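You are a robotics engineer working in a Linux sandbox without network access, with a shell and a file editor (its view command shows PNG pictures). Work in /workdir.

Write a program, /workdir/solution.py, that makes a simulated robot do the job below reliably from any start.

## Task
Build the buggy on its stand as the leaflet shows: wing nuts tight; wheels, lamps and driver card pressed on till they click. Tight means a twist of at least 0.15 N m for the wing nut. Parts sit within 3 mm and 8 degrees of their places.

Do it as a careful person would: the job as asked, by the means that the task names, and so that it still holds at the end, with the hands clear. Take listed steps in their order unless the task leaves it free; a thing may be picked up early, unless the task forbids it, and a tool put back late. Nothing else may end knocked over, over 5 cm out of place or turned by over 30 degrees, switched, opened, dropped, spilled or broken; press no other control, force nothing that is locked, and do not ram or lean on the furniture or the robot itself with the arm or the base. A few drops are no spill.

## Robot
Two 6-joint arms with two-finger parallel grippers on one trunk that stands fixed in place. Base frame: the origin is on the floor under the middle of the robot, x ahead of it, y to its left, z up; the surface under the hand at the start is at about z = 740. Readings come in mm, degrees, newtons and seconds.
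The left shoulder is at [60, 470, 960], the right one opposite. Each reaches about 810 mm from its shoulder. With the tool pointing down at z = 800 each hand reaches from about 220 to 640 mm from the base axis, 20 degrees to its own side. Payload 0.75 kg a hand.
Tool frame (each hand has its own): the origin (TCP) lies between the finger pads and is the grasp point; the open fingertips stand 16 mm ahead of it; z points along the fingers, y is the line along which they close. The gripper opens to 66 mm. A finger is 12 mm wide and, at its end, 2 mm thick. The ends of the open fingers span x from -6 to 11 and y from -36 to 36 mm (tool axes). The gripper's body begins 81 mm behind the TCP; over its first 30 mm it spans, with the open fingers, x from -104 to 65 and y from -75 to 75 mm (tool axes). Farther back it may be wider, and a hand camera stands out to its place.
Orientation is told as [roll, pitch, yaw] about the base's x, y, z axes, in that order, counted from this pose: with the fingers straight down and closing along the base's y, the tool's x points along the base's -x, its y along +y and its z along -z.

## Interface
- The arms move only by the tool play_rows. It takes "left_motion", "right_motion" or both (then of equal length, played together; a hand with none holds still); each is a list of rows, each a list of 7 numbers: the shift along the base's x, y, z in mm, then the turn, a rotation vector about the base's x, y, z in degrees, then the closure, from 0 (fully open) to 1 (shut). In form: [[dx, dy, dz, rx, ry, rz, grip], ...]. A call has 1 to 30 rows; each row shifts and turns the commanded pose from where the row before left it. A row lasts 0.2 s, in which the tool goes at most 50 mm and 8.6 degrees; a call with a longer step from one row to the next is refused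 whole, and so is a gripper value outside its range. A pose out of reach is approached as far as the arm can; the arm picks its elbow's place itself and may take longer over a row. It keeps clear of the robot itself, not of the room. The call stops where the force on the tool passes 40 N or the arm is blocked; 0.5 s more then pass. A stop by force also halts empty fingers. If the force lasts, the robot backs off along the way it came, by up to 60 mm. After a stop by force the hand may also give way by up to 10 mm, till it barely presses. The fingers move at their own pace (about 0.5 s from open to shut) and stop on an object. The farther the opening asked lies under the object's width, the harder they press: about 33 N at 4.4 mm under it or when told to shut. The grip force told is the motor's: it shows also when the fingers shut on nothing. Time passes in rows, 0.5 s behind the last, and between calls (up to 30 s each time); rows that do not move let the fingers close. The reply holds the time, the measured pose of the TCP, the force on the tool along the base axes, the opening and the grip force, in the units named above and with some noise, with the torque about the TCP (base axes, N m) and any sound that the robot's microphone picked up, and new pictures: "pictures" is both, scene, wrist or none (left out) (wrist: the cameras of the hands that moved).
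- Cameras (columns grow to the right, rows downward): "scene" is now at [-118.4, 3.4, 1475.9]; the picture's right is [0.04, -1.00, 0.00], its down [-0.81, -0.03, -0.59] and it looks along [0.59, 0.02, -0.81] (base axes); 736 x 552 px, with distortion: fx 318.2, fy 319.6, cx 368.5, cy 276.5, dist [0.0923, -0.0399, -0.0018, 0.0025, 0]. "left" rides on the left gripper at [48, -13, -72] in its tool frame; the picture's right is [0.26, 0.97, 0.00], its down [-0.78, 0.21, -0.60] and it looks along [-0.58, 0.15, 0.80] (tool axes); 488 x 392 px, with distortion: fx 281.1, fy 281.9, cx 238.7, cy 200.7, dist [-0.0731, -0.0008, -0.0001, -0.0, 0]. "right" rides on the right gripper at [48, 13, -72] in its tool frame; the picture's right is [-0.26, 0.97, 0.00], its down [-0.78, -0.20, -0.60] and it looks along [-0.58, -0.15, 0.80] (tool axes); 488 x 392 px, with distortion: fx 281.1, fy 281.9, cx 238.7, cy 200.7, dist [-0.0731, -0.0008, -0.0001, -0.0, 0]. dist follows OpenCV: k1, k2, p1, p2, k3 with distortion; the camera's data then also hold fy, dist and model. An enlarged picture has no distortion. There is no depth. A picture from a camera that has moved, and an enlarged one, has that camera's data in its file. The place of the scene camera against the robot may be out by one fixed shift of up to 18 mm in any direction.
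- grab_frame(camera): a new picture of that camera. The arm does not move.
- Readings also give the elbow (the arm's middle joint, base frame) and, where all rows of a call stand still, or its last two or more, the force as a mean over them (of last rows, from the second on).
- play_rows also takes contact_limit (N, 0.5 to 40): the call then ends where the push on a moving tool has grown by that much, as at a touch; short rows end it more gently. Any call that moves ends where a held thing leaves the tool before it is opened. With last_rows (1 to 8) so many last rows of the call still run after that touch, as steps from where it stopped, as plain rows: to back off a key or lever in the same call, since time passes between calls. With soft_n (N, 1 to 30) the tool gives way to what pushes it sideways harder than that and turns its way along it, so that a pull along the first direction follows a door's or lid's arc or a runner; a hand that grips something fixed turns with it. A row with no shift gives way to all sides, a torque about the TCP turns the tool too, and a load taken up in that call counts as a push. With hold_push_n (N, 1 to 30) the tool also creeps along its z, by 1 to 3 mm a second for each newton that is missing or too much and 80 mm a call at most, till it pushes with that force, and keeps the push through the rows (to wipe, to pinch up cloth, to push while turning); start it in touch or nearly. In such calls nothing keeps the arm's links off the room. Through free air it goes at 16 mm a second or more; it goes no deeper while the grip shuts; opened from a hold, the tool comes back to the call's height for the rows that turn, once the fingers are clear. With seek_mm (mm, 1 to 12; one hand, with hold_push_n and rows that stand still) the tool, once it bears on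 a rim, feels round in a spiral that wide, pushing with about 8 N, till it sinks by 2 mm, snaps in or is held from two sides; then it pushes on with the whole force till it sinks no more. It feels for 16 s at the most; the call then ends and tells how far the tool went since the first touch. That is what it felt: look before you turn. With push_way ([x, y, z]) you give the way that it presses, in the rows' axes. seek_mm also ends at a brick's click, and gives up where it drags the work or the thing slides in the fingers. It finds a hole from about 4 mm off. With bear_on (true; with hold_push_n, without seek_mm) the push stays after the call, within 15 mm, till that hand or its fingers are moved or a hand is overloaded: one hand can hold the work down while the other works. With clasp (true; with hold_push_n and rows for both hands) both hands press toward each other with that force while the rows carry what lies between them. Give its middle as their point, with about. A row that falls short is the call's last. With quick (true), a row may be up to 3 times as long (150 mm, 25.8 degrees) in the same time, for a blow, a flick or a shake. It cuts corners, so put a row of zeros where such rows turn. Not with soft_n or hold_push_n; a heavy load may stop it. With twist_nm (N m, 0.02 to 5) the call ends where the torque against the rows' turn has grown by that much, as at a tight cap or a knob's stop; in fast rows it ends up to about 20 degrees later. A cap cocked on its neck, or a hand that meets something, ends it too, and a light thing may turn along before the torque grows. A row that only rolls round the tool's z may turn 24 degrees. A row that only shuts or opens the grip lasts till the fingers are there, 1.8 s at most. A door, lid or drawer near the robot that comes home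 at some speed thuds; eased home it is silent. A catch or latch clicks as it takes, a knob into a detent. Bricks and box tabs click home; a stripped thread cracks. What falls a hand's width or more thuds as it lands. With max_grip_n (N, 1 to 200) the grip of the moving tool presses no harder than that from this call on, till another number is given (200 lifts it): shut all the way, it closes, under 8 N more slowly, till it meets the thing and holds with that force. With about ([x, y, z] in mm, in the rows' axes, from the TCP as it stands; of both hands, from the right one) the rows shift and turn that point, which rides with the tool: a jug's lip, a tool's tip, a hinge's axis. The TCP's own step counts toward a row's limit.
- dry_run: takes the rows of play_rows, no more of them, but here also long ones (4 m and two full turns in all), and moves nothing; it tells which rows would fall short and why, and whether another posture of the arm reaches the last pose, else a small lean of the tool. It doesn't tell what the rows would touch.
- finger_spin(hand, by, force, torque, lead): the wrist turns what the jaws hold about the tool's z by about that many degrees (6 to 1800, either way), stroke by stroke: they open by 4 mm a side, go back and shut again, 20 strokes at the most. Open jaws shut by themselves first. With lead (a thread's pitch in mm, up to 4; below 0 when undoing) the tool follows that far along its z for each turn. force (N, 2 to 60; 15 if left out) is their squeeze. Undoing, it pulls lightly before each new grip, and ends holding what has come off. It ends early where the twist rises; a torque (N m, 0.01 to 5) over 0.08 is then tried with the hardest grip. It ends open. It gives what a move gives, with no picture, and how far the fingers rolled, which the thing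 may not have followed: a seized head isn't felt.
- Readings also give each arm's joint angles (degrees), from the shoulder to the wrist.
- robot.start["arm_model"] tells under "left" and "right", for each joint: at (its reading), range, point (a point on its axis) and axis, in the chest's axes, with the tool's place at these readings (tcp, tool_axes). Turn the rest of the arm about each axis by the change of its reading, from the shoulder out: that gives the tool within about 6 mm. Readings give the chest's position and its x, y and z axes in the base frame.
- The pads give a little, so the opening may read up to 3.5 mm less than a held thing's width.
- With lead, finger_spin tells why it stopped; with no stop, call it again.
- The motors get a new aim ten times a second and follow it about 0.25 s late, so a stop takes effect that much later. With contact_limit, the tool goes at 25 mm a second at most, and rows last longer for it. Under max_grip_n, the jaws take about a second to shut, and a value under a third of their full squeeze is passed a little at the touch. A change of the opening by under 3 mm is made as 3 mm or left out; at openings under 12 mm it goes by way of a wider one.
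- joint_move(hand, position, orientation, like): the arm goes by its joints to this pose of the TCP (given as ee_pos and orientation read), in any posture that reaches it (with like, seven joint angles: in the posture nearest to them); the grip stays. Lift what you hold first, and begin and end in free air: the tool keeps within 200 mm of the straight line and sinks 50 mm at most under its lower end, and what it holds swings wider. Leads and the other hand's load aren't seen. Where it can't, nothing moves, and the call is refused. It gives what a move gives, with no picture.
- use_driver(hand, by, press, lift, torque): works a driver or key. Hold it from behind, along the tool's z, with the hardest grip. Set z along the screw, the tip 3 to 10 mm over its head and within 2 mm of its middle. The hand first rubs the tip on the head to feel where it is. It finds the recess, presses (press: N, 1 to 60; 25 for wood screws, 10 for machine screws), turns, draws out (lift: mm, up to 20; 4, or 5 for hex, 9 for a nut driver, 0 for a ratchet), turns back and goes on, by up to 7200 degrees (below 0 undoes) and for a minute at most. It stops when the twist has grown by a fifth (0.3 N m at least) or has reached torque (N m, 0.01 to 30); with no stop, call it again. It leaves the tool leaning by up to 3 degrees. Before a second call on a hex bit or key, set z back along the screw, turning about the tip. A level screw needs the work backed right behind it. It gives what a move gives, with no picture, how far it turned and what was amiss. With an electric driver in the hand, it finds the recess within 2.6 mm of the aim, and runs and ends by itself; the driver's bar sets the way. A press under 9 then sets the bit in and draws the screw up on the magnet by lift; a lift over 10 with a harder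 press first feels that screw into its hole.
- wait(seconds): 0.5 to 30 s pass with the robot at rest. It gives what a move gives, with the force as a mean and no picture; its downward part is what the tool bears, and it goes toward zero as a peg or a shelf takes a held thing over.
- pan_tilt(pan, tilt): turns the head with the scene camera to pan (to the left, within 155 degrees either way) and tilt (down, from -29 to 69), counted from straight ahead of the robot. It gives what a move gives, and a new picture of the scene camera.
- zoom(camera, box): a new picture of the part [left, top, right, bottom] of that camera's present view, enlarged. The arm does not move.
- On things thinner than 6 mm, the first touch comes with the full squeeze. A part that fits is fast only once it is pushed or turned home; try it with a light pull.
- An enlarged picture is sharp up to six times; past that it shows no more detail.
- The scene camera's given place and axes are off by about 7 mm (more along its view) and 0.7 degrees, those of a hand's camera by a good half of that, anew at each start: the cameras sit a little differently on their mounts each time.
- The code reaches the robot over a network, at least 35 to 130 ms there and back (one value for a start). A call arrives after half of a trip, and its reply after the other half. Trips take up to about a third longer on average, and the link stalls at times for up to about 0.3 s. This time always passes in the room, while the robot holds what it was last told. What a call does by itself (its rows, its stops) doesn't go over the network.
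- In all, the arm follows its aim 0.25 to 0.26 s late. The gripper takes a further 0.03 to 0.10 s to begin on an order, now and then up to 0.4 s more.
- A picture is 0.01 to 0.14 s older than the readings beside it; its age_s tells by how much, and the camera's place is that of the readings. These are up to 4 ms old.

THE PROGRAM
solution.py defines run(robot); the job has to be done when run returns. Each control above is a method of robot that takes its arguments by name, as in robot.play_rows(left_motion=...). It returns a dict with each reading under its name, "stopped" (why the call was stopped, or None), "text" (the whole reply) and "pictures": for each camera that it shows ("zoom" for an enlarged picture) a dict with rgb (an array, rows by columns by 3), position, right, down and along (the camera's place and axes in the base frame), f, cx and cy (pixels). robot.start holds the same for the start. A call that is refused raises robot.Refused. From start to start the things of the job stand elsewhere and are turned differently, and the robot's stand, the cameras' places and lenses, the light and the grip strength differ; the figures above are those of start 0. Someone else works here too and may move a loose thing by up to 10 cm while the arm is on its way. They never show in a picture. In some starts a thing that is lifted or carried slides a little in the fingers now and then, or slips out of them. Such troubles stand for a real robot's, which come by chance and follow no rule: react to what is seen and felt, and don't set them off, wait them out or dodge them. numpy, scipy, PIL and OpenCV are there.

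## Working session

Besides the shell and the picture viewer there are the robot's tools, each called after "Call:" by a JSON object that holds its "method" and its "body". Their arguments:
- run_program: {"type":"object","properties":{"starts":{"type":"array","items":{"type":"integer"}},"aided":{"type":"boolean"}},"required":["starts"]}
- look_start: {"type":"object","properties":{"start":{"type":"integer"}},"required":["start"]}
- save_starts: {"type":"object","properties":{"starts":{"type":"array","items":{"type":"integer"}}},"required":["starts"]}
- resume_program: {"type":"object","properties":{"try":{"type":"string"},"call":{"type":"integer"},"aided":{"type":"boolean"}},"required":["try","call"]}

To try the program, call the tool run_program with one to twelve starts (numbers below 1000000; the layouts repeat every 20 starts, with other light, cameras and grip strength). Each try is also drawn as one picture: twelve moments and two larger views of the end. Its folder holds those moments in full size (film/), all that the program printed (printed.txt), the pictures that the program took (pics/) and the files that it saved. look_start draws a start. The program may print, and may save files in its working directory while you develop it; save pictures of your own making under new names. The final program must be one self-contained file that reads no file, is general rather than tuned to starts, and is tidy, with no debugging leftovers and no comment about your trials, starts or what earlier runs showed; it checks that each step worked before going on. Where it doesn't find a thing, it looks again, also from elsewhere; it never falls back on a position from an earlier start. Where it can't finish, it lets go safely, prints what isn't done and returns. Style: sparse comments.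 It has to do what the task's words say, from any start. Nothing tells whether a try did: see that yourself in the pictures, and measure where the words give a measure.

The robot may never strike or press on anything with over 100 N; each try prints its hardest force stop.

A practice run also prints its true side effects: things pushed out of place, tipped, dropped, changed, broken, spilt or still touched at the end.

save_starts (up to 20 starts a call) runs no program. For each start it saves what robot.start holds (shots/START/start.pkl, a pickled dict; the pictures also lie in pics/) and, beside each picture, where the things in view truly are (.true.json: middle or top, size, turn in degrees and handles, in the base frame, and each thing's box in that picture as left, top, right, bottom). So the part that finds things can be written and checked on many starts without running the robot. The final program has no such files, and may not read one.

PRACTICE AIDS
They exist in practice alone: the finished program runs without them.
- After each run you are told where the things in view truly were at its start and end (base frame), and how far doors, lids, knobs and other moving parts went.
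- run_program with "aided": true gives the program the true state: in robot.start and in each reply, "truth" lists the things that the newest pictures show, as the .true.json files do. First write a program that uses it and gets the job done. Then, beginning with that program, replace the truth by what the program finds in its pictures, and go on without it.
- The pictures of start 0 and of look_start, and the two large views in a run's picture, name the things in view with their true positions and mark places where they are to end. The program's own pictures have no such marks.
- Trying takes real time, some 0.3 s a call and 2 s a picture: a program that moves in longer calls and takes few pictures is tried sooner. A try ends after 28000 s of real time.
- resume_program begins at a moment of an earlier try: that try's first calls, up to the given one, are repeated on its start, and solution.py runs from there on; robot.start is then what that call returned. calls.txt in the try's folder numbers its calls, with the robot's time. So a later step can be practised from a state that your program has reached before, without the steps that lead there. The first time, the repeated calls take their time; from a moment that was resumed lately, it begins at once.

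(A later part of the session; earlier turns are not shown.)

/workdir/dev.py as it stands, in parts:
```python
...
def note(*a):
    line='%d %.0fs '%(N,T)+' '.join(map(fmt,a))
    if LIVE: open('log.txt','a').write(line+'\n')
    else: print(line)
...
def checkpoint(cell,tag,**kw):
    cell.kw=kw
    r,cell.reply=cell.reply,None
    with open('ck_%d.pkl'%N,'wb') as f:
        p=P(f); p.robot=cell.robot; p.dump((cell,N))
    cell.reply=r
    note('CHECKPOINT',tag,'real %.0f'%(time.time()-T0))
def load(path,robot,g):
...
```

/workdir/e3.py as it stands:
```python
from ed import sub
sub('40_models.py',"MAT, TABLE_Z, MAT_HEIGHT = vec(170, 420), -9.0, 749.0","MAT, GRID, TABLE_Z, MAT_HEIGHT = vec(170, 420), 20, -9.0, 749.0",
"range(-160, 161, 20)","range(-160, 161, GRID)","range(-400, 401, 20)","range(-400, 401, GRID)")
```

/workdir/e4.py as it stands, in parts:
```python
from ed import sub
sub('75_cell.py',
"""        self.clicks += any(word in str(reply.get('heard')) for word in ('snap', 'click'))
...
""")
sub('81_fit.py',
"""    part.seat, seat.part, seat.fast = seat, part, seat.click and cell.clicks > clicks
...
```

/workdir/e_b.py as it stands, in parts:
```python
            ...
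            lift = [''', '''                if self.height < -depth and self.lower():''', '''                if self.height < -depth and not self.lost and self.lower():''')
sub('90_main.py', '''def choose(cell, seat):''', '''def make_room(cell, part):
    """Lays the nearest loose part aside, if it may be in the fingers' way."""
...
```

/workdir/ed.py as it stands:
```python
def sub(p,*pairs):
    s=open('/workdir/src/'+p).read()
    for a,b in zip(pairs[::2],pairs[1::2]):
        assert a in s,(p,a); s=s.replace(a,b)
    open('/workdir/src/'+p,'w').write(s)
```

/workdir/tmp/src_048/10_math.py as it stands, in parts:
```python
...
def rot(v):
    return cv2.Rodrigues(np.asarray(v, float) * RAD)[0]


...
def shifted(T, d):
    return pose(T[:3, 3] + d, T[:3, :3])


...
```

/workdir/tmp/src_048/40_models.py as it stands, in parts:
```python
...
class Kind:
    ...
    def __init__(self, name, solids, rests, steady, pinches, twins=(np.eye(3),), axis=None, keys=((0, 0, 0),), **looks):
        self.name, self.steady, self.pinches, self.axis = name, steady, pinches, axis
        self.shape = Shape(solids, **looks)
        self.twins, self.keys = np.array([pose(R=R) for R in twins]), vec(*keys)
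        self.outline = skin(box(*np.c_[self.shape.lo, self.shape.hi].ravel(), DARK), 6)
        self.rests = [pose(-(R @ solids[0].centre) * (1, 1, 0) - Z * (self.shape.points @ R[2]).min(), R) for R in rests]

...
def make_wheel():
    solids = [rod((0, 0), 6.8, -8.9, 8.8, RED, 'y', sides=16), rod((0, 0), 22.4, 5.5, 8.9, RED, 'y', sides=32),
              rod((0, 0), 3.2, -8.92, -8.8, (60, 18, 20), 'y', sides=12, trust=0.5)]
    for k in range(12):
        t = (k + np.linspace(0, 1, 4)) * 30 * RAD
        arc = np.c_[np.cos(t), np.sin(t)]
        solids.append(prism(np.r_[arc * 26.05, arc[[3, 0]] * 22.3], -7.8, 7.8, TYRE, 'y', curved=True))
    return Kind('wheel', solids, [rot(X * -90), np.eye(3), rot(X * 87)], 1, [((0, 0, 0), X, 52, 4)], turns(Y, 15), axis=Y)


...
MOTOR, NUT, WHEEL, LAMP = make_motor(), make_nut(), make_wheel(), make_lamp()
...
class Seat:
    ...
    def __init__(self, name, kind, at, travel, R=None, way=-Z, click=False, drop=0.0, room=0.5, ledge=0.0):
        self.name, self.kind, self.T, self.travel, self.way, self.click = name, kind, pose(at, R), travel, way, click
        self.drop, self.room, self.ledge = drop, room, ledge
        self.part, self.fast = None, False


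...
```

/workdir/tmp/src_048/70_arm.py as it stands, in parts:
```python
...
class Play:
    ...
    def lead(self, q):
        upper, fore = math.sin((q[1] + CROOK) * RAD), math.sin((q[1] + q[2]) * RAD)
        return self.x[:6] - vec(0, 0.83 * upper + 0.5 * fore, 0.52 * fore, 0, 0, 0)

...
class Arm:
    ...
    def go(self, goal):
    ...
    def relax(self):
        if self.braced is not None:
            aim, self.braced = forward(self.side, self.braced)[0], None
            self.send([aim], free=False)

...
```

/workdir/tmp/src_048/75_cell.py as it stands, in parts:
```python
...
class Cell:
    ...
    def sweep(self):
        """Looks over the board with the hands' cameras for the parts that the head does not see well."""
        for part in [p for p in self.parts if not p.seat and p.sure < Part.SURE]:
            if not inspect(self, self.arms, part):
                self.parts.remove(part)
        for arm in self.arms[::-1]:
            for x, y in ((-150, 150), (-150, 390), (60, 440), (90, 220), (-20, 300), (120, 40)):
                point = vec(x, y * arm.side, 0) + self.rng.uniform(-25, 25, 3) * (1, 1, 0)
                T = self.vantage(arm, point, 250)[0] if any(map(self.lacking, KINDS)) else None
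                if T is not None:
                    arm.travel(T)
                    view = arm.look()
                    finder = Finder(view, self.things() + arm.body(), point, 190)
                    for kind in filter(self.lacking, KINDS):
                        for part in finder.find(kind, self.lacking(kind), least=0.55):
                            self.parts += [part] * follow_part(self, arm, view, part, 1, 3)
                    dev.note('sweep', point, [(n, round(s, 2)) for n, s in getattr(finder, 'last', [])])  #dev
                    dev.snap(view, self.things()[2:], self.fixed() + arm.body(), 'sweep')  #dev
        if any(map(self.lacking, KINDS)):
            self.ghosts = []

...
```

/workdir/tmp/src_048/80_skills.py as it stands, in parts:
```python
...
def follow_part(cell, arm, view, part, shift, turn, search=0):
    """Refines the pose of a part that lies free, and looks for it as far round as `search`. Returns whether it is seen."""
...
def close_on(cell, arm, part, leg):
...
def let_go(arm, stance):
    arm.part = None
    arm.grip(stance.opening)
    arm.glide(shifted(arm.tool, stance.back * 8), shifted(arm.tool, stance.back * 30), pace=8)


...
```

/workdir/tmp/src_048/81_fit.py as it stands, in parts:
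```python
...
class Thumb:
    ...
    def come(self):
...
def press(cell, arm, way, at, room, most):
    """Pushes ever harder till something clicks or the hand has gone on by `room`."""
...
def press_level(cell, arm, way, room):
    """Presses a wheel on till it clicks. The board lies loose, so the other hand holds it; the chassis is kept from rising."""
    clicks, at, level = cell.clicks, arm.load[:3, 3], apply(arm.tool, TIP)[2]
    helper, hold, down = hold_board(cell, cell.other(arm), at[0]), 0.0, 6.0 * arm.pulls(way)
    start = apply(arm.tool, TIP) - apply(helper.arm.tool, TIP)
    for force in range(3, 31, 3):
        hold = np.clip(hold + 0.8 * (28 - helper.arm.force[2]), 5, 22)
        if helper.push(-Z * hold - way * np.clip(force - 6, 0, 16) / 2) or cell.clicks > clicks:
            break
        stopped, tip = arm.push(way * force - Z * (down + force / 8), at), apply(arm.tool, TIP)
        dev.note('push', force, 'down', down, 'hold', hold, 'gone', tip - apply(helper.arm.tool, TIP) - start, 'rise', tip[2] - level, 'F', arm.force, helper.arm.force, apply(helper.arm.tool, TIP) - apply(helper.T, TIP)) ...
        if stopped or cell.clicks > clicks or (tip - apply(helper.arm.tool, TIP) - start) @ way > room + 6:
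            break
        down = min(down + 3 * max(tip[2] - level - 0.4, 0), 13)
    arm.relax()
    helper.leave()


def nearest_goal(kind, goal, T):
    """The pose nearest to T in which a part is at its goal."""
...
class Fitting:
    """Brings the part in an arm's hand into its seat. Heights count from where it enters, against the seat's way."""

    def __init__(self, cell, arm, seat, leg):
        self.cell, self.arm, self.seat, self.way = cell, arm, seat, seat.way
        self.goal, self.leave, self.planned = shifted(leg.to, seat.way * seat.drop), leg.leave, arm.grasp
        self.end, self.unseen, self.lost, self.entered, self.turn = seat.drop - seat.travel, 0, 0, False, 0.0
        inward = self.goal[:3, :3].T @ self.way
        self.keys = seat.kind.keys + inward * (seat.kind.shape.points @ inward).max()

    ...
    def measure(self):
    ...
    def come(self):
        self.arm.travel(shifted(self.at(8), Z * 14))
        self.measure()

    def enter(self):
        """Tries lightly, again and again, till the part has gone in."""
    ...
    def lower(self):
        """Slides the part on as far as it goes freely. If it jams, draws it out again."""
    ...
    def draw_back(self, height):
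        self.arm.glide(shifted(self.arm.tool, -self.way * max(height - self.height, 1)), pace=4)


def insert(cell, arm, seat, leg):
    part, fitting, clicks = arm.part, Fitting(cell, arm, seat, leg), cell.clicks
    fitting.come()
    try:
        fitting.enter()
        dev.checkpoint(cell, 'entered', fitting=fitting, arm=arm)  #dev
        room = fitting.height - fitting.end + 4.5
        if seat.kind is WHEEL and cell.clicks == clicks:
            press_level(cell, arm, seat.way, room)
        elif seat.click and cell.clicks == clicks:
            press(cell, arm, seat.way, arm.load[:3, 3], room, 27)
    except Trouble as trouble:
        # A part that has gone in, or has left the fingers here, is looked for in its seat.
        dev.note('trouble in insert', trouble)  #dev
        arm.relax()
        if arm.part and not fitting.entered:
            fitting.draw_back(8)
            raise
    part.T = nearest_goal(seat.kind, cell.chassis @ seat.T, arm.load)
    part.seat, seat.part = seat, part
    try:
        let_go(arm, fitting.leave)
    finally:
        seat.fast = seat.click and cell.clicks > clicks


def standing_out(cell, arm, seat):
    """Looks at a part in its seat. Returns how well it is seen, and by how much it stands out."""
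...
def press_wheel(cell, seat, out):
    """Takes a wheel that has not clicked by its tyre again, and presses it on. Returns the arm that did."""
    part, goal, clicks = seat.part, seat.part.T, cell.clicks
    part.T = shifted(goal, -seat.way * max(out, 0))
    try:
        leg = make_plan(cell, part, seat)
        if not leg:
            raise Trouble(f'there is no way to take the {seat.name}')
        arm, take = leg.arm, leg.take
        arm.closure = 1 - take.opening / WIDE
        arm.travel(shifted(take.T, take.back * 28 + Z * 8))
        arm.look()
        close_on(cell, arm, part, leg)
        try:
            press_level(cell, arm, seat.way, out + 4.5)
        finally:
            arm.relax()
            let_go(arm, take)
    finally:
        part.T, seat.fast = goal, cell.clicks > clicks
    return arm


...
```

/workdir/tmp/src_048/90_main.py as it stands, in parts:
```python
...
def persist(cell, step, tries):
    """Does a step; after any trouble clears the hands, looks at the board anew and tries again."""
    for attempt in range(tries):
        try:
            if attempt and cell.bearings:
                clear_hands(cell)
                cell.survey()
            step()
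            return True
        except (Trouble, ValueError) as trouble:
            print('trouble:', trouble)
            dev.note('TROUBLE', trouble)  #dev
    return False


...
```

```bash
cd /workdir; cat src/70_arm.py
```

```text
# ---------------------------------------------------------------- the arms

class Trouble(Exception):
    """A step cannot go on as it was planned."""


class Bearings:
    """A Kalman filter for the board's pose and for what each arm's readings miss."""
    # Offsets of the joints, shift and tilt of the tool, sag, shift of the shoulder.
    ARM = np.r_[1.2, 0.9, 1.0, 3, 2.2, 2.5, 0.7, 0.7, 1.5, 0.45, 0.6, 0.5, 0.4, 0.7, 0.3, 2, 2, 2]
    DRIFT = vec(0.5, 0.5, 0.5, 0.15, 0.15, 0.15)

    def __init__(self, board):
        self.start, self.x = board, np.zeros(54)
        self.P = np.diag(np.r_[10, 10, 6, 0.5, 0.5, 1, self.ARM, self.DRIFT, self.ARM, self.DRIFT] ** 2)

    def own(self, side):
        return np.arange(24) + (6 if side > 0 else 30)

    def board(self, x=None):
        return motion((self.x if x is None else x)[:6], self.start[:3, 3]) @ self.start

    def tool(self, side, q, x=None):
        """The true tool pose on the board at these joint readings."""
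        e = (self.x if x is None else x)[self.own(side)]
        upper, fore = math.sin((q[1] + CROOK) * RAD), math.sin((q[1] + q[2]) * RAD)
        sag = np.r_[0, e[12] * (upper + 0.6 * fore - 1), e[13] * (fore - 0.9), e[14] * forward(side, q)[1][2, 3:5] / RAD / HAND, 0]
        T = shifted(forward(side, q + e[:6] + sag)[0], e[15:18]) @ pose(e[6:9], rot(e[9:12]))
        return inv(self.board(x)) @ motion(e[18:], T[:3, 3]) @ T

    def drift(self, side, way):
        """Forgets the local part of an arm's error as its joints travel."""
        i, keep = self.own(side)[18:], math.exp(-way / 30)
        self.x[i] *= keep
        self.P[i] *= keep
        self.P[:, i] *= keep
        self.P[i, i] += (1 - keep ** 2) * self.DRIFT ** 2

    def jolt(self, shift):
        self.P[[0, 1, 5], [0, 1, 5]] += vec(shift, shift, shift / 5) ** 2

    def shift(self, board):
        self.x[:6] = between(self.start, board)
        self.jolt(3)

    def doubt(self, side, q, about):
        """How the tool's pose about a point depends on the state, and its covariance."""
        T, H = self.tool(side, q), np.zeros((6, 54))
        for i in np.r_[:6, self.own(side)]:
            H[:, i] = between(T, self.tool(side, q, self.x + 0.01 * np.eye(54)[i]), about) / 0.01
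        return H, H @ self.P @ H.T

    def learn(self, side, q, about, T, after):
        """Takes in that the tool is at T, with the covariance `after` about a point."""
        start = self.x
        for _ in range(3):
            H, before = self.doubt(side, q, about)
            gain = self.P @ H.T @ np.linalg.inv(before)
            last, self.x = self.x, start + gain @ (between(self.tool(side, q), T, about) + H @ (self.x - start))
            if abs(self.x - last).max() < 0.1:
                break
        self.P += gain @ (after - before) @ gain.T


class Play:
    """Each joint rests anywhere within its band round its aim less its lead; both are learnt as the arm moves."""
    SCATTER = vec(0.06, 0.14, 0.12, 0.05, 0.06, 0.1)

    def __init__(self, side):
        self.side, self.x = side, vec(0, 0, 0, 0, 0, 0, 0.31, 0.76, 0.45, 0.1, 0.1, 0.3)
        self.P = np.diag(vec(0.08, 0.25, 0.15, 0.08, 0.1, 0.1, 0.06, 0.15, 0.1, 0.04, 0.04, 0.08) ** 2)

    @property
    def band(self):
        return np.maximum(self.x[6:], (0.27, 0.4, 0.25, 0.05, 0.05, 0.1))

    def lead(self, q):
        upper, fore = math.sin((q[1] + CROOK) * RAD), math.sin((q[1] + q[2]) * RAD)
        return self.x[:6] - vec(0, 0.83 * upper + 0.5 * fore, 0.52 * fore, 0, 0, 0)

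    def rest(self, q, aim):
        middle = aim - self.lead(q)
        return np.clip(q, middle - self.band, middle + self.band)

    def aims(self, q, aim, path):
        """The aims that lead the joints from q through a path."""
        found = []
        for goal in path:
            share = np.clip((goal - q) / self.SCATTER, -1, 1)
            band = np.clip(np.sign(share) * (aim - q - self.lead(q)), self.band, self.band + 0.35)
            aim = goal + (aim - q) * (1 - abs(share)) + self.lead(goal) * abs(share) + band * share
            q = self.rest(q, aim)
            found.append(aim)
        return found

    def learn(self, before, aims, after):
        q, way, gone, edge = before, np.zeros(6), np.zeros(6), aims[-1].copy()
        for aim in aims:
            step = self.rest(q, aim) - q
            moved = abs(step) > 1e-6
            gone = np.where(step * way < 0, 0, gone) + abs(step)
            q, way, edge = q + step, np.where(moved, np.sign(step), way), np.where(moved, aim, edge)
        self.P[:6, :6] += np.diag(self.SCATTER ** 2) * min(1.5, 0.03 + 0.04 * norm((after - before)[:5]))
        i = np.nonzero(gone > 2 * self.SCATTER)[0]
        H = np.c_[np.eye(6), np.diag(way)][i]
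        # The arm's own solution for a pose is a little off in its turn.
        S = 0.18 * np.linalg.pinv(forward(self.side, after)[1], 1e-3)[i, 3:]
        C = np.linalg.inv(H @ self.P @ H.T + S @ S.T + np.diag(self.SCATTER[i] ** 2))
        miss = (edge - after - self.lead(after) - way * self.band)[i]
        gain = self.P @ H.T @ C / max(1, miss @ C @ miss / 20)
        self.x += gain @ miss
        self.P -= gain @ H @ self.P


def line(A, B, pace, turn=6.0):
    """Poses from A to B, in steps of no more than `pace` mm and `turn` degrees."""
    d = between(A, B)
    n = int(max(norm(d[:3]) / pace, norm(d[3:]) / turn)) + 1
    return [motion(d * (k + 1) / n, A[:3, 3]) @ A for k in range(n)]


class Arm:
    """One arm with its gripper and camera. Tool poses are true poses on the board unless they are readings or aims."""

    def __init__(self, cell, name, side, first):
        self.cell, self.name, self.side, self.play = cell, name, side, Play(side)
        self.aim = self.q = self.part = self.grasp = self.taken = self.braced = None
        self.closure, self.told, self.width, self.synced, self.parked = 0.0, 0.0, 0.0, False, False
        self.hear(first)
        pic = first['pictures'][name]
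        self.frame, self.mount = pic['rgb'].shape[1::-1], inv(self.read) @ camera_pose(pic)

    def hear(self, reply):
        angles = Rotation.from_euler('xyz', reply[self.name + '_orientation'], degrees=True)
        self.read = pose(reply[self.name + '_ee_pos'], angles.as_matrix() @ DOWN)
        q = inverse(self.side, self.read)[0]
        if self.q is not None and self.cell.bearings:
            self.cell.bearings.drift(self.side, norm((q - self.q) * (1, 1, 1, 1, 1, 0.3)))
        self.q, self.opening = q, reply[self.name + '_grip_width']
        self.force, self.moment = vec(*reply[self.name + '_contact_force']), vec(*reply[self.name + '_moment'])

    @property
    def board(self):
        return self.cell.bearings.board()

    @property
    def tool(self):
        return self.cell.bearings.tool(self.side, self.q)

    @property
    def load(self):
        """The pose of the part in the hand."""
        return self.tool @ inv(self.grasp)

    def joints(self, T):
        """The joint readings at which the tool is at T."""
        read = self.board @ T
        for _ in range(3):
            q = inverse(self.side, read)[0]
            read = forward(self.side, q)[0] @ inv(self.cell.bearings.tool(self.side, q)) @ T
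        return inverse(self.side, read)[0]

    def body(self, T=None):
        """The hand, and what it holds, as things."""
        T = self.tool if T is None else T
        held = [(self.part.kind.shape, T @ inv(self.grasp))] if self.part else []
        return finger_things(T, max(self.opening, self.width if self.part else 0)) + held

    def send(self, aims, free=True, turn=8.4, wait=0, **options):
        """Plays rows through these aims; the fingers stay as they are for `wait` rows. Returns the reason for a stop."""
        poses = [self.aim]
        for T in aims:
            poses += line(poses[-1], T, 48, turn)
        for k in range(0, len(poses) - 1, 30):
            piece, before = poses[k:k + 31], self.q
            rows = [[*map(float, between(A, B)), self.told if i < wait else self.closure]
                    for i, (A, B) in enumerate(zip(piece, piece[1:]), k)]
            reply = self.cell.call('play_rows', pictures='none', **{self.name + '_motion': rows}, **options)
            self.aim, self.told, self.parked = piece[-1], rows[-1][6], False
            dev.move(self, before, piece, free, options)  #dev
            if reply['stopped']:
                for arm in self.cell.arms:
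                    arm.sync()
            if self.part and (self.opening < self.width - 5.5 or 'left the tool' in str(reply['stopped'])):
                part, self.part = self.part, None
                part.T = settle(part.kind, self.load, self.cell.things(part))[0]
                raise Trouble(f'the {part.kind.name} slipped out of the fingers')
            if reply['stopped']:
                return reply['stopped']
            if 'out of reach' in reply['text'] or free and norm(self.aim[:3, 3] - self.read[:3, 3]) > 45:
                dev.note('SHORT', reply['text'][-300:].replace('\n', ' '))  #dev
                self.synced = False
                self.sync()
                return 'it fell short'
            if free:
                self.play.learn(before, list(inverse(self.side, np.array(piece[1:]))[0]), self.q)
        return None

    def follow(self, path, aim=None, **options):
        aims = self.play.aims(self.q, inverse(self.side, self.aim)[0] if aim is None else aim, path)
        return self.send([forward(self.side, np.clip(q, *LIMITS.T - vec(2, -2)[:, None]))[0] for q in aims], **options)

    def sync(self):
        """Gives the arm a known aim, near where it stands."""
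        if not self.synced:
            self.aim = forward(self.side, self.q + self.play.lead(self.q))[0]
            angles = Rotation.from_matrix(self.aim[:3, :3] @ DOWN).as_euler('xyz', degrees=True)
            place = dict(position=self.aim[:3, 3].tolist(), orientation=angles.tolist())
            with suppress(Trouble):
                self.synced = not self.cell.call('joint_move', hand=self.name, **place)['stopped']

    def glide(self, *goals, pace=12.0, **options):
        """Goes straight through these poses."""
        poses = [self.tool]
        for T in goals:
            poses += line(poses[-1], T, pace)
        return self.follow([self.joints(T) for T in poses[1:]], **options)

    def steps(self, corners):
        path = []
        for a, b in zip(corners, corners[1:]):
            d = forward(self.side, (a + b) / 2)[1] @ (b - a)
            n = math.ceil(max(norm(d[:3]) / 40, norm(d[3:]) / 7.2, 1e-6))
            path += [a + (b - a) * (k + 1) / n for k in range(n)]
        return path

    def route(self, goal, things):
        """Joint readings from here to a goal, as high over the things as need be."""
        def room(q):
            T = self.cell.bearings.tool(self.side, q)
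            least = hand_room(T, max(self.opening, WIDE * (1 - self.closure)), things, 0, 22)
            return clearance(apply(T @ inv(self.grasp), self.part.kind.outline), things, 0, least) if self.part else least

        def raised(q, lift):
            return np.clip(q + vec(0, -lift, 0, 0, lift, 0), *LIMITS.T)

        def way_out(q, here):
            """Where lifting the arm would graze something, the hand first backs off in a straight line."""
            T, found = self.cell.bearings.tool(self.side, q), []
            for way in (None, Z, unit(Z - T[:3, 2]), -T[:3, 2]):
                out = [] if way is None else [np.clip(self.joints(shifted(T, way * d)), *LIMITS.T) for d in (20, 40, 60, 80)]
                found.append((min(map(room, out + [raised((out or [q])[-1], lift) for lift in (2, 4, 6, 9, 12)])), out))
                if found[-1][0] > min(here - 1, 6):
                    break
            return [q] + max(found, key=lambda f: f[0])[1]

        best, first, last = None, room(self.q), room(goal)
        leave, come = [self.q], [goal]
        for lift in (0, 4, 8, 13, 19, 26):
            if lift == 4:
                leave, come = way_out(self.q, first), way_out(goal, last)[::-1]
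            path = self.steps(leave + [raised(leave[-1], lift), raised(come[0], lift)] + come)
            gone = np.cumsum([norm((forward(self.side, b)[1] @ (b - a)) * (1, 1, 1, 2, 2, 2)) for a, b in zip([self.q] + path, path)])
            want = np.minimum(21, np.minimum(first - 1 + 0.2 * gone, last - 1 + 0.2 * (gone[-1] - gone)))
            short = max(w - room(q) for w, q in zip(want, path))
            if best is None or short < best[0] - 1:
                best = short, path
            if short <= 0:
                break
        if best[0] > 5 or len(leave + come) > 2: dev.note('route', best[0], first, last, len(leave), len(come), lift)  #dev
        return best[1]

    def travel(self, T):
        """Goes to a pose in free air, clear of everything on the way."""
        other = self.cell.other(self)
        if not other.parked and not other.part and other.braced is None:
            other.park()
        self.go(self.joints(T))

    def go(self, goal):
        self.sync()
        other = self.cell.other(self)
        if self.cell.bearings:
            path = self.route(goal, self.cell.obstacles() + other.body() + [(PALM, other.tool)])
        else:
            path = self.steps([self.q, goal])
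        before = ([self.q] + path)[-2]
        stopped = self.follow(path[:-1] + [before + (goal - before) * k for k in (0.6, 0.9, 1)], wait=len(path) // 2)
        if stopped:
            raise Trouble(f'the {self.name} arm was stopped: {stopped}')

    def park(self):
        self.go(inverse(self.side, pose((330, 490 * self.side, 1030), DOWN))[0])
        self.parked = True

    def pulls(self, way):
        """Whether pressing that way draws the hand toward its own shoulder, which tends to lift it."""
        return way[1] * self.side > 0.5

    def slant(self, at, way, side=1):
        """A way to come to a point, near `way`, on which none of the three big joints stands still or turns back."""
        out = unit((at - apply(inv(self.board), vec(60, 470 * self.side, 960))) * (1, 1, 0))
        axes = np.array([-Z, out, side * np.cross(Z, out)])
        shares = axes @ way
        slant = np.where(abs(shares) < 0.4, 0.4, shares) @ axes
        return slant / (slant @ way)

    def onward(self, shift, slant):
        """The nearest to a shift that the arm can make with no big joint turning back from its way along the slant."""
        B = self.tool[:3, :3] @ self.read[:3, :3].T @ np.linalg.inv(np.linalg.inv(forward(self.side, self.q)[1])[:3, :3])
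        B = B * np.sign(np.linalg.solve(B, slant))
        return B @ nnls(B, shift)[0]

    def creep(self, *shifts, **options):
        """Shifts the aim without turning it, which the arm follows best."""
        R = self.read[:3, :3] @ self.tool[:3, :3].T
        return self.send([shifted(self.aim, R @ d) for d in shifts], **options)

    def roll(self, degrees, pace=22, **options):
        count = int(abs(degrees) / pace) + 1
        return self.send([self.aim @ pose(R=about_z(degrees * (k + 1) / count)) for k in range(count)], False, 24, **options)

    def spin(self, degrees, point, **options):
        """Rolls the hand by the wrist's joints alone, with the middle of the fingertips kept over a point."""
        path, q, count = [], self.q, int(abs(degrees) / 7.7) + 1
        for _ in range(count):
            q = q - vec(0, 0, 0, 0, 0, self.side * degrees / count)
            for _ in range(2):
                J = self.board[:3, :2].T @ forward(self.side, q)[1][:3, 3:5]
                q[3:5] += np.linalg.solve(J, (point - apply(self.cell.bearings.tool(self.side, q), TIP))[:2])
            path.append(q)
        # Aims in the middle of their bands keep the big joints still.
        return self.follow(path, self.q + self.play.lead(self.q), free=False, **options)

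    def push(self, force, at):
        """Winds the soft joints up so that the hand, which touches something, pushes with that force at a point."""
        if self.braced is None:
            self.braced = inverse(self.side, self.aim)[0]
        R = self.read[:3, :3] @ self.tool[:3, :3].T
        force, lever = R @ force, R @ (at - self.tool[:3, 3])
        J = forward(self.side, self.q)[1]
        torques = (J[:3].T @ force / RAD + J[3:].T @ np.cross(lever, force)) / 1000
        return self.send([forward(self.side, self.braced + np.clip(torques / STIFFNESS, -6, 6))[0]], free=False)

    def relax(self):
        if self.braced is not None:
            aim, self.braced = forward(self.side, self.braced)[0], None
            self.send([aim], free=False)

    def rise(self, height=70.0):
        """Lifts the hand straight up out of the things."""
        self.relax()
        short = height - apply(self.tool, TIP)[2]
        if short > 0:
            self.glide(shifted(self.tool, Z * short), pace=8)

    def settle(self, T, back, tolerance=1.1):
        """Brings the fingertips, which have come in against `back`, to their place at T. Returns how far off they are."""
        for tries in range(7):
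            off = apply(T, TIP) - apply(self.tool, TIP)
            if norm(off) < tolerance * (1 if tries < 4 else 1.6) or tries == 6:
                return norm(off)
            if norm(np.cross(off, back)) < 0.7 * tolerance and off @ back < 0:
                self.creep(-back * norm(off))
            else:
                self.glide(T)

    def grip(self, opening):
        self.closure = float(np.clip(1 - opening / WIDE, 0, 1))
        parked = self.parked
        self.send([self.aim], free=False)
        self.parked = parked

    def picture(self):
        pic = self.cell.call('zoom', camera=self.name, box=[0, 0, *self.frame])['pictures']['zoom']
        return View(pic, self.tool @ self.mount)

    def calibrate(self, first):
        """Finds where the camera sits on the hand, from the fingers in its first picture and at several openings."""
        pic, about = first['pictures'][self.name], self.mount[:3, 3].copy()
        sights = [(View(pic, self.mount), finger_things(np.eye(4), first[self.name + '_grip_width']))]
        for opening in (16, 30, 42, 54):
            self.grip(opening)
            sights.append((self.picture(), finger_things(np.eye(4), self.opening)))
            sights[-1][0].T = self.mount
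        fits = [track(*sights[0], [], about, spread(4, 0.6), z=self.cell.rng.normal(size=6) * k, more=sights[1:]) for k in (0, 1, 1, 1)]
        fit = max(fits, key=lambda f: f.quality)
        dev.note('mount', self.name, between(np.eye(4), fit.M, about), fit.quality)  #dev
        for f in fits: dev.note('   one', between(fit.M, f.M, TIP), f.quality, f.points)  #dev
        if fit.quality > 0.45:
            self.mount = inv(fit.M) @ self.mount

    def square(self, view, fit):
        """The mat's grid looks the same a square farther on. Returns the shift at which the things on the mat fit best."""
        def match(shift):
            things = [(shape, fit.M @ shifted(T, shift)) for shape, T in self.cell.things()[:-1]]
            other = track(view, things[1:], things[:1] + self.body(), view.T[:3, 3], spread(1.2, 0.2), 300)
            return other.quality * min(1, other.points / 60) - 0.15 * shift.any()

        return max((vec(i, j, 0) * GRID for i in (0, 1, -1) for j in (0, 1, -1)), key=match)

    def look(self):
        """Takes a picture, and learns from the board in it where the hand is."""
        cell, bearings = self.cell, self.cell.bearings
        bearings.drift(self.side, 1.5)
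        calm, rng = bearings.P.copy(), np.random.default_rng(0)
        for trial, jolt in enumerate((0, 0, 0, 0, 3, 3, 8, 8, 0, 0, 8)):
            if trial < 2:
                # The first picture may be older than the arm's last move.
                view, best = self.picture(), None
            about, bearings.P = view.T[:3, 3].copy(), calm.copy()
            bearings.jolt(jolt)
            doubt = bearings.doubt(self.side, self.q, about)[1]
            fit = track(view, cell.fixed(), cell.things()[2:] + self.body(), about, np.linalg.cholesky(doubt),
                        z=rng.normal(size=6) * (trial > 1))
            if best is None or fit.quality > best[0].quality + 0.05:
                best = fit, doubt, bearings.P
            if fit.quality > 0.45 or fit.points < 40:
                break
        fit, doubt, P = best
        dev.note('look', self.name, -between(np.eye(4), fit.M, about), np.sqrt(np.diag(doubt)), fit.quality, fit.points, trial)  #dev
        view.sure = fit.quality > 0.33 and fit.points >= 40
        bearings.P = P if view.sure else calm
        if view.sure:
            shift = self.square(view, fit) if norm(apply(fit.M, about) - about) > 4 else np.zeros(3)
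            if shift.any(): dev.note('SQUARE', shift)  #dev
            fit.M = fit.M @ pose(shift)
            bearings.jolt(norm(shift))
            bearings.learn(self.side, self.q, about, inv(fit.M) @ self.tool, fit.cov)
            view.T = self.tool @ self.mount
        return view
```

```bash
cd /workdir; cat > e12.py <<'EOF'
from ed import sub
sub('75_cell.py', """                            self.parts += [part] * follow_part(self, arm, view, part, 1, 3)
""", """                            if follow_part(self, arm, view, part, 1, 3):
                                self.parts.append(part)
""")
sub('90_main.py', "except (Trouble, ValueError) as trouble:", "except Exception as trouble:")
sub('40_models.py', "rot(X * 87)], 1, [", "rot(X * 87)], 2, [")
sub('81_fit.py', """        down = min(down + 3 * max(tip[2] - level - 0.4, 0), 13)
    arm.relax()
""", """        down = min(down + 3 * max(tip[2] - level - 0.4, 0), 13)
    if cell.clicks == clicks:
        # A wheel that is not fast would follow the hand back off its axle.
        arm.braced = arm.q + arm.play.lead(arm.q)
    arm.relax()
""",
"""    def __init__(self, cell, arm, seat, leg):
        self.cell, self.arm, self.seat, self.way = cell, arm, seat, seat.way
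        self.goal, self.leave, self.planned = shifted(leg.to, seat.way * seat.drop), leg.leave, arm.grasp
        self.end, self.unseen, self.lost, self.entered, self.turn = seat.drop - seat.travel, 0, 0, False, 0.0
""", """    def __init__(self, cell, arm, seat, goal, leave, entered=False):
        self.cell, self.arm, self.seat, self.way = cell, arm, seat, seat.way
        self.goal, self.leave, self.planned, self.entered = goal, leave, arm.grasp, entered
        self.end, self.unseen, self.lost, self.turn = seat.drop - seat.travel, 0, 0, 0.0
""",
"""

def insert(cell, arm, seat, leg):
    part, fitting, clicks = arm.part, Fitting(cell, arm, seat, leg), cell.clicks
    fitting.come()
    try:
        fitting.enter()
        dev.checkpoint(cell, 'entered', fitting=fitting, arm=arm)  #dev
        room = fitting.height - fitting.end + 4.5
        if seat.kind is WHEEL and cell.clicks == clicks:
            press_level(cell, arm, seat.way, room)
        elif seat.click and cell.clicks == clicks:
            press(cell, arm, seat.way, arm.load[:3, 3], room, 27)
    except Trouble as trouble:
        # A part that has gone in, or has left the fingers here, is looked for in its seat.
        dev.note('trouble in insert', trouble)  #dev
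        arm.relax()
        if arm.part and not fitting.entered:
            fitting.draw_back(8)
            raise
    part.T = nearest_goal(seat.kind, cell.chassis @ seat.T, arm.load)
    part.seat, seat.part = seat, part
    try:
        let_go(arm, fitting.leave)
    finally:
        seat.fast = seat.click and cell.clicks > clicks
""", """
    def press_on(self):
        \"\"\"Presses till it clicks. A wheel that does not is left well on its axle.\"\"\"
        cell, arm, clicks, room = self.cell, self.arm, self.cell.clicks, self.height - self.end + 4.5
        if self.seat.kind is not WHEEL:
            return press(cell, arm, self.way, arm.load[:3, 3], room, 27)
        press_level(cell, arm, self.way, room)
        if cell.clicks == clicks:
            self.measure()
            if self.height > self.end + 3.2 and not self.lower():
                self.entered = False
                self.enter()

    def finish(self):
        \"\"\"Puts the part in, presses it home and lets go.\"\"\"
        cell, arm, seat, part, clicks = self.cell, self.arm, self.seat, self.arm.part, self.cell.clicks
        try:
            if not self.entered:
                self.enter()
            dev.checkpoint(cell, 'entered', fitting=self, arm=arm)  #dev
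            if seat.click and cell.clicks == clicks:
                self.press_on()
        except Trouble:
            # A part that has gone in, or has left the fingers here, is looked for in its seat.
            dev.note('trouble in insert', __import__('sys').exc_info()[1])  #dev
            arm.relax()
            if arm.part and not self.entered and cell.clicks == clicks:
                self.draw_back(8)
                raise
        part.T = nearest_goal(seat.kind, cell.chassis @ seat.T, arm.load)
        part.seat, seat.part = seat, part
        try:
            let_go(arm, self.leave)
        finally:
            seat.fast = seat.click and cell.clicks > clicks


def insert(cell, arm, seat, leg):
    fitting = Fitting(cell, arm, seat, shifted(leg.to, seat.way * seat.drop), leg.leave)
    fitting.come()
    fitting.finish()
""",
"""    part, goal, clicks = seat.part, seat.part.T, cell.clicks
    part.T = shifted(goal, -seat.way * max(out, 0))
""", """    part, goal = seat.part, seat.part.T
    part.T = shifted(goal, -seat.way * max(out, 0))
""",
"""        close_on(cell, arm, part, leg)
        try:
            press_level(cell, arm, seat.way, out + 4.5)
        finally:
            arm.relax()
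            let_go(arm, take)
    finally:
        part.T, seat.fast = goal, cell.clicks > clicks
    return arm
""", """        close_on(cell, arm, part, leg)
    finally:
        part.T = goal
    part.seat = seat.part = None
    Fitting(cell, arm, seat, goal, take, entered=True).finish()
    return arm
""")
EOF
PYTHONPATH=. python e12.py; cat dev.py; cat build.py; cat cfg.json; grep -n "\] \* \|\] \*=\|\* \[" src/*.py | grep -v "#dev"
```

```text
import os,pickle,time,json,atexit
import numpy as np,cv2
CFG=json.load(open('/workdir/cfg.json'))
UPTO=CFG.get('upto',99)
G=None; N=0; T=0; T0=time.time(); MOVES=[]; SN=0; LIVE=False
def fmt(a):
    if isinstance(a,(float,np.floating)): return '%.2f'%a
    if isinstance(a,np.ndarray): return '['+' '.join('%.1f'%x for x in a.ravel())+']'
    return str(a)
def note(*a):
    line='%d %.0fs '%(N,T)+' '.join(map(fmt,a))
    if LIVE: open('log.txt','a').write(line+'\n')
    else: print(line)
def count(r):
    global N,T
    N+=1
    if r and 'time' in r:
        T=r['time']
        if r.get('stopped'): note('STOP',r['stopped'][:200])
        s=[v for k,v in r.items() if 'sound' in k or 'hear' in k or 'micro' in k]
        if s: note('SOUND',s)
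        for k in r:
            if k not in KEYS: KEYS.add(k); note('key',k,str(r[k])[:80]) if len(KEYS)>26 else 0
KEYS=set()
def move(arm,before,piece,free,opt):
    pickle.dump(dict(n=N,side=arm.side,before=before,aims=np.array(piece),after=arm.q,free=free,opt=opt,lead=arm.play.lead(arm.q),band=arm.play.band.copy(),held=bool(arm.part),F=arm.force,M=arm.moment),open('moves.pkl','ab'))
def snap(v,movers,others,tag):
    if not LIVE or not CFG.get('snap',1): return
    os.makedirs('dbg',exist_ok=True)
    pickle.dump(dict(T=v.T,movers=[(name(s),T) for s,T in movers],others=[(name(s),T) for s,T in others],f=v.f,c=v.c,png=cv2.imencode('.jpg',v.rgb[...,::-1],[1,97])[1]),open('dbg/%04d_%s.pkl'%(N,tag),'wb'))
def name(s):
    for k,o in G.items():
        if o is s: return k
        if getattr(o,'shape',None) is s and hasattr(o,'pinches'): return k+'.shape'
    for k in (1,-1):
        if G['FINGERS'][k] is s: return 'FINGERS[%d]'%k
class P(pickle.Pickler):
    def persistent_id(s,o):
        if o is s.robot: return 'robot'
        if isinstance(o,type) or type(o).__name__ in('Kind','Shape'):
            for k,v in G.items():
                if v is o and (not isinstance(o,type) or o.__module__==G['Cell'].__module__): return k
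class U(pickle.Unpickler):
    def persistent_load(s,k): return s.robot if k=='robot' else G[k]
def checkpoint(cell,tag,**kw):
    cell.kw=kw
    r,cell.reply=cell.reply,None
    with open('ck_%d.pkl'%N,'wb') as f:
        p=P(f); p.robot=cell.robot; p.dump((cell,N))
    cell.reply=r
    note('CHECKPOINT',tag,'real %.0f'%(time.time()-T0))
def load(path,robot,g):
    global G; G=g
    u=U(open(path,'rb')); u.robot=robot
    cell,n=u.load()
    fresh=g['make_seats']()
    for s,f in zip(cell.seats,fresh):
        for k,v in f.__dict__.items():
            if k not in('part','fast') or not hasattr(s,k): setattr(s,k,v)
    for k,v in dict(rng=np.random.default_rng(0),table=np.eye(4),clicks=0,failures=[],ghosts=[],landmark=(cell.bearings.board(),cell.bearings.board())).items():
        if not hasattr(cell,k): setattr(cell,k,v)
    for p in cell.parts:
        if not hasattr(p,'sure'): p.sure=.7
    for a in cell.arms:
        if not hasattr(a,'braced'): a.braced=None
        if not hasattr(a,'told'): a.told=a.closure
        if not hasattr(a,'taken'): a.taken=a.grasp
    return cell,n
def resume(robot,g):
    global G,N,LIVE,T,T0; G=g; LIVE=True; N=0; T0=time.time()
    if robot.start['time']<0.01: return None
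    cell,N=load('/workdir/runs/'+[p for p in CFG['resume'].split(',') if os.getcwd().split('_start')[-1]==p.split('/')[0].split('_start')[-1]][0],robot,g); cell.reply=robot.start
    if 'left_ee_pos' in robot.start:
        for a in cell.arms: a.hear(robot.start)
    return cell

def seats(cell):
    if 'seats' in CFG: return [cell.seats[int(i)] for i in str(CFG['seats']).split(',')]
    return [s for s in cell.seats[:UPTO] if not getattr(s,'done',False)]

def run(robot,g):
    import traceback
    if 'plain' in CFG:
        resume(robot,g); return False
    cell=resume(robot,g); bad=[]
    def guard(f):
        def step():
            try: f()
            except g['Trouble']: raise
            except Exception as e:
                if not isinstance(e,(ValueError,TypeError,IndexError,AttributeError,NameError,KeyError,ZeroDivisionError,np.linalg.LinAlgError,cv2.error)): raise
                note('BUG',traceback.format_exc()[-900:]); print('BUG',repr(e)[:100]); raise g['Trouble']('bug')
        return step
    if cell is None:
        cell=g['Cell'](robot)
        g['persist'](cell,guard(lambda:g['begin'](cell)),3)
    if not any(s.part for s in cell.seats):
        g['persist'](cell,guard(lambda:g['draw_near'](cell)),3); checkpoint(cell,'DONE near')
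    for seat in seats(cell):
        t=T
        if time.time()-T0>CFG.get('cap',3000): note('CAP'); break
        if not g['persist'](cell,guard(lambda:g['fill'](cell,seat)),CFG.get('tries',4)):
            bad.append(seat.name); note('GIVEN UP',seat.name)
            try: g['clear_hands'](cell)
            except g['Trouble']: pass
        seat.done=True
        checkpoint(cell,'DONE %s took %.0f'%(seat.name,T-t))
        if len(bad)>=CFG.get('bad',1): break
    g['persist'](cell,guard(lambda:g['withdraw'](cell)),2)
    print('given up:',bad,'sim %.0f real %.0f'%(T,time.time()-T0)); return True
import glob,sys,json,re
final='final' in sys.argv
cfg={}
for a in sys.argv[1:]:
    if '=' in a:
        k,v=a.split('=',1); cfg[k]=int(v) if v.lstrip('-').isdigit() else v
json.dump(cfg,open('/workdir/cfg.json','w'))
src='\n\n'.join(open(f).read() for f in sorted(glob.glob('/workdir/src/*.py')))
if final:
    src=''.join(l for l in src.splitlines(True) if not l.rstrip().endswith('#dev'))
    assert 'dev.' not in src
else:
    src="import sys; sys.path.insert(0,'/workdir'); import dev\n"+src
    if 'exp' in cfg: src+='\n'+open('/workdir/'+cfg['exp']).read()
open('/workdir/solution.py','w').write(src); compile(src,'solution.py','exec'); print('built',cfg,len(src.splitlines()))
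{}src/30_vision.py:33:        return Q[..., :2] * self.f / np.maximum(Q[..., 2:], 1e-3) + self.c, Q[..., 2]
src/30_vision.py:79:        normal = tangent[:, ::-1] * (1, -1)
src/30_vision.py:81:        off = np.where(line, 3.0, 1.3)[:, None] * normal
src/30_vision.py:98:        self.weight = E[keep, 6] * np.where(self.line, 0.8, np.minimum(1, strength[keep] / 0.55) ** 2)
src/30_vision.py:103:        grid = self.uv[:, None] + steps[:, None] * self.normal[:, None]
src/30_vision.py:113:        left, mid, right = [(d[:, 2 + j:d.shape[1] - 4 + j] * mix).sum(2) for j in range(3)]
src/30_vision.py:135:        return np.c_[self.normal, -(self.normal * Q[:, :2]).sum(1) / Q[:, 2]] * (v.f / Q[:, 2:]) @ v.T[:3, :3].T
src/30_vision.py:145:    rows = np.arange(len(J))[:, None] * (2 * reach + 3)
src/30_vision.py:158:            size = np.minimum(0.7, 0.8 * blur / np.maximum(sv, 1e-9))[:, None] * vt
src/30_vision.py:198:            w = pull[rows, pick] * weight
src/40_models.py:125:        solids.append(prism(np.r_[arc * 26.05, arc[[3, 0]] * 22.3], -7.8, 7.8, TYRE, 'y', curved=True))
src/45_hand.py:92:    wrist = elbow + C[:, 2] * FORE
src/45_hand.py:93:    tcp = wrist + R[:, 2] * HAND
src/45_hand.py:102:    W = T[..., :3, 3] - R[..., 2] * HAND - vec(60, 470 * side, 960)
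src/50_find.py:44:    return eye[2] + rays[:, 2] * cast(things, eye, rays)[0]
src/50_find.py:117:        self.tone[..., 0] -= cv2.blur(off[..., 0] * plain, (61, 61)) / (cv2.blur(plain, (61, 61)) + 0.02)
src/50_find.py:144:        plane = (centre + t[:, None, None] * u + t[:, None] * np.cross(ahead, u)).reshape(-1, 3)
src/50_find.py:150:        return eye + rays[inner] * dist[inner, None], colour[inner], plane[outer]
src/50_find.py:179:        size = np.sort(kind.shape.his[0] - kind.shape.los[0])[1] * self.scale
src/50_find.py:227:            for way in [vec(*a[:2] * reach, 0) for a in T[:3, :3].T if abs(a[2]) < 0.8] + [Z * 10]:
src/50_find.py:229:                spins = Rotation.from_rotvec(np.outer(-moves[:, 2] * RAD, Z)).as_matrix()
src/50_find.py:230:                at = centre + moves[:, None] * (1, 1, 0)
src/60_plan.py:54:    parts = [(PALM.points, 0)] + [(FINGERS[s].points, s * T[:, 2, 1] * opening / 2) for s in BOTH]
src/60_plan.py:110:        outline = outline[outline[:, 2] < outline[:, 2].min() + 12] * (1, 1, 0) + Z * 6
src/60_plan.py:140:        G[..., :3, 3] -= G[..., :3, 2] * self.width[k][..., None] / 2 * abs(tilt) * RAD
src/70_arm.py:27:        sag = np.r_[0, e[12] * (upper + 0.6 * fore - 1), e[13] * (fore - 0.9), e[14] * forward(side, q)[1][2, 3:5] / RAD / HAND, 0]
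src/70_arm.py:34:        self.x[i] *= keep
src/70_arm.py:35:        self.P[i] *= keep
src/70_arm.py:36:        self.P[:, i] *= keep
src/70_arm.py:288:        return way[1] * self.side > 0.5
src/83_board.py:15:                    found += [(cost, arm, hold)] * bool(np.isfinite(cost))
src/83_board.py:31:    return (arm.tool - start)[:3, 3] * (1, 1, 0)
```

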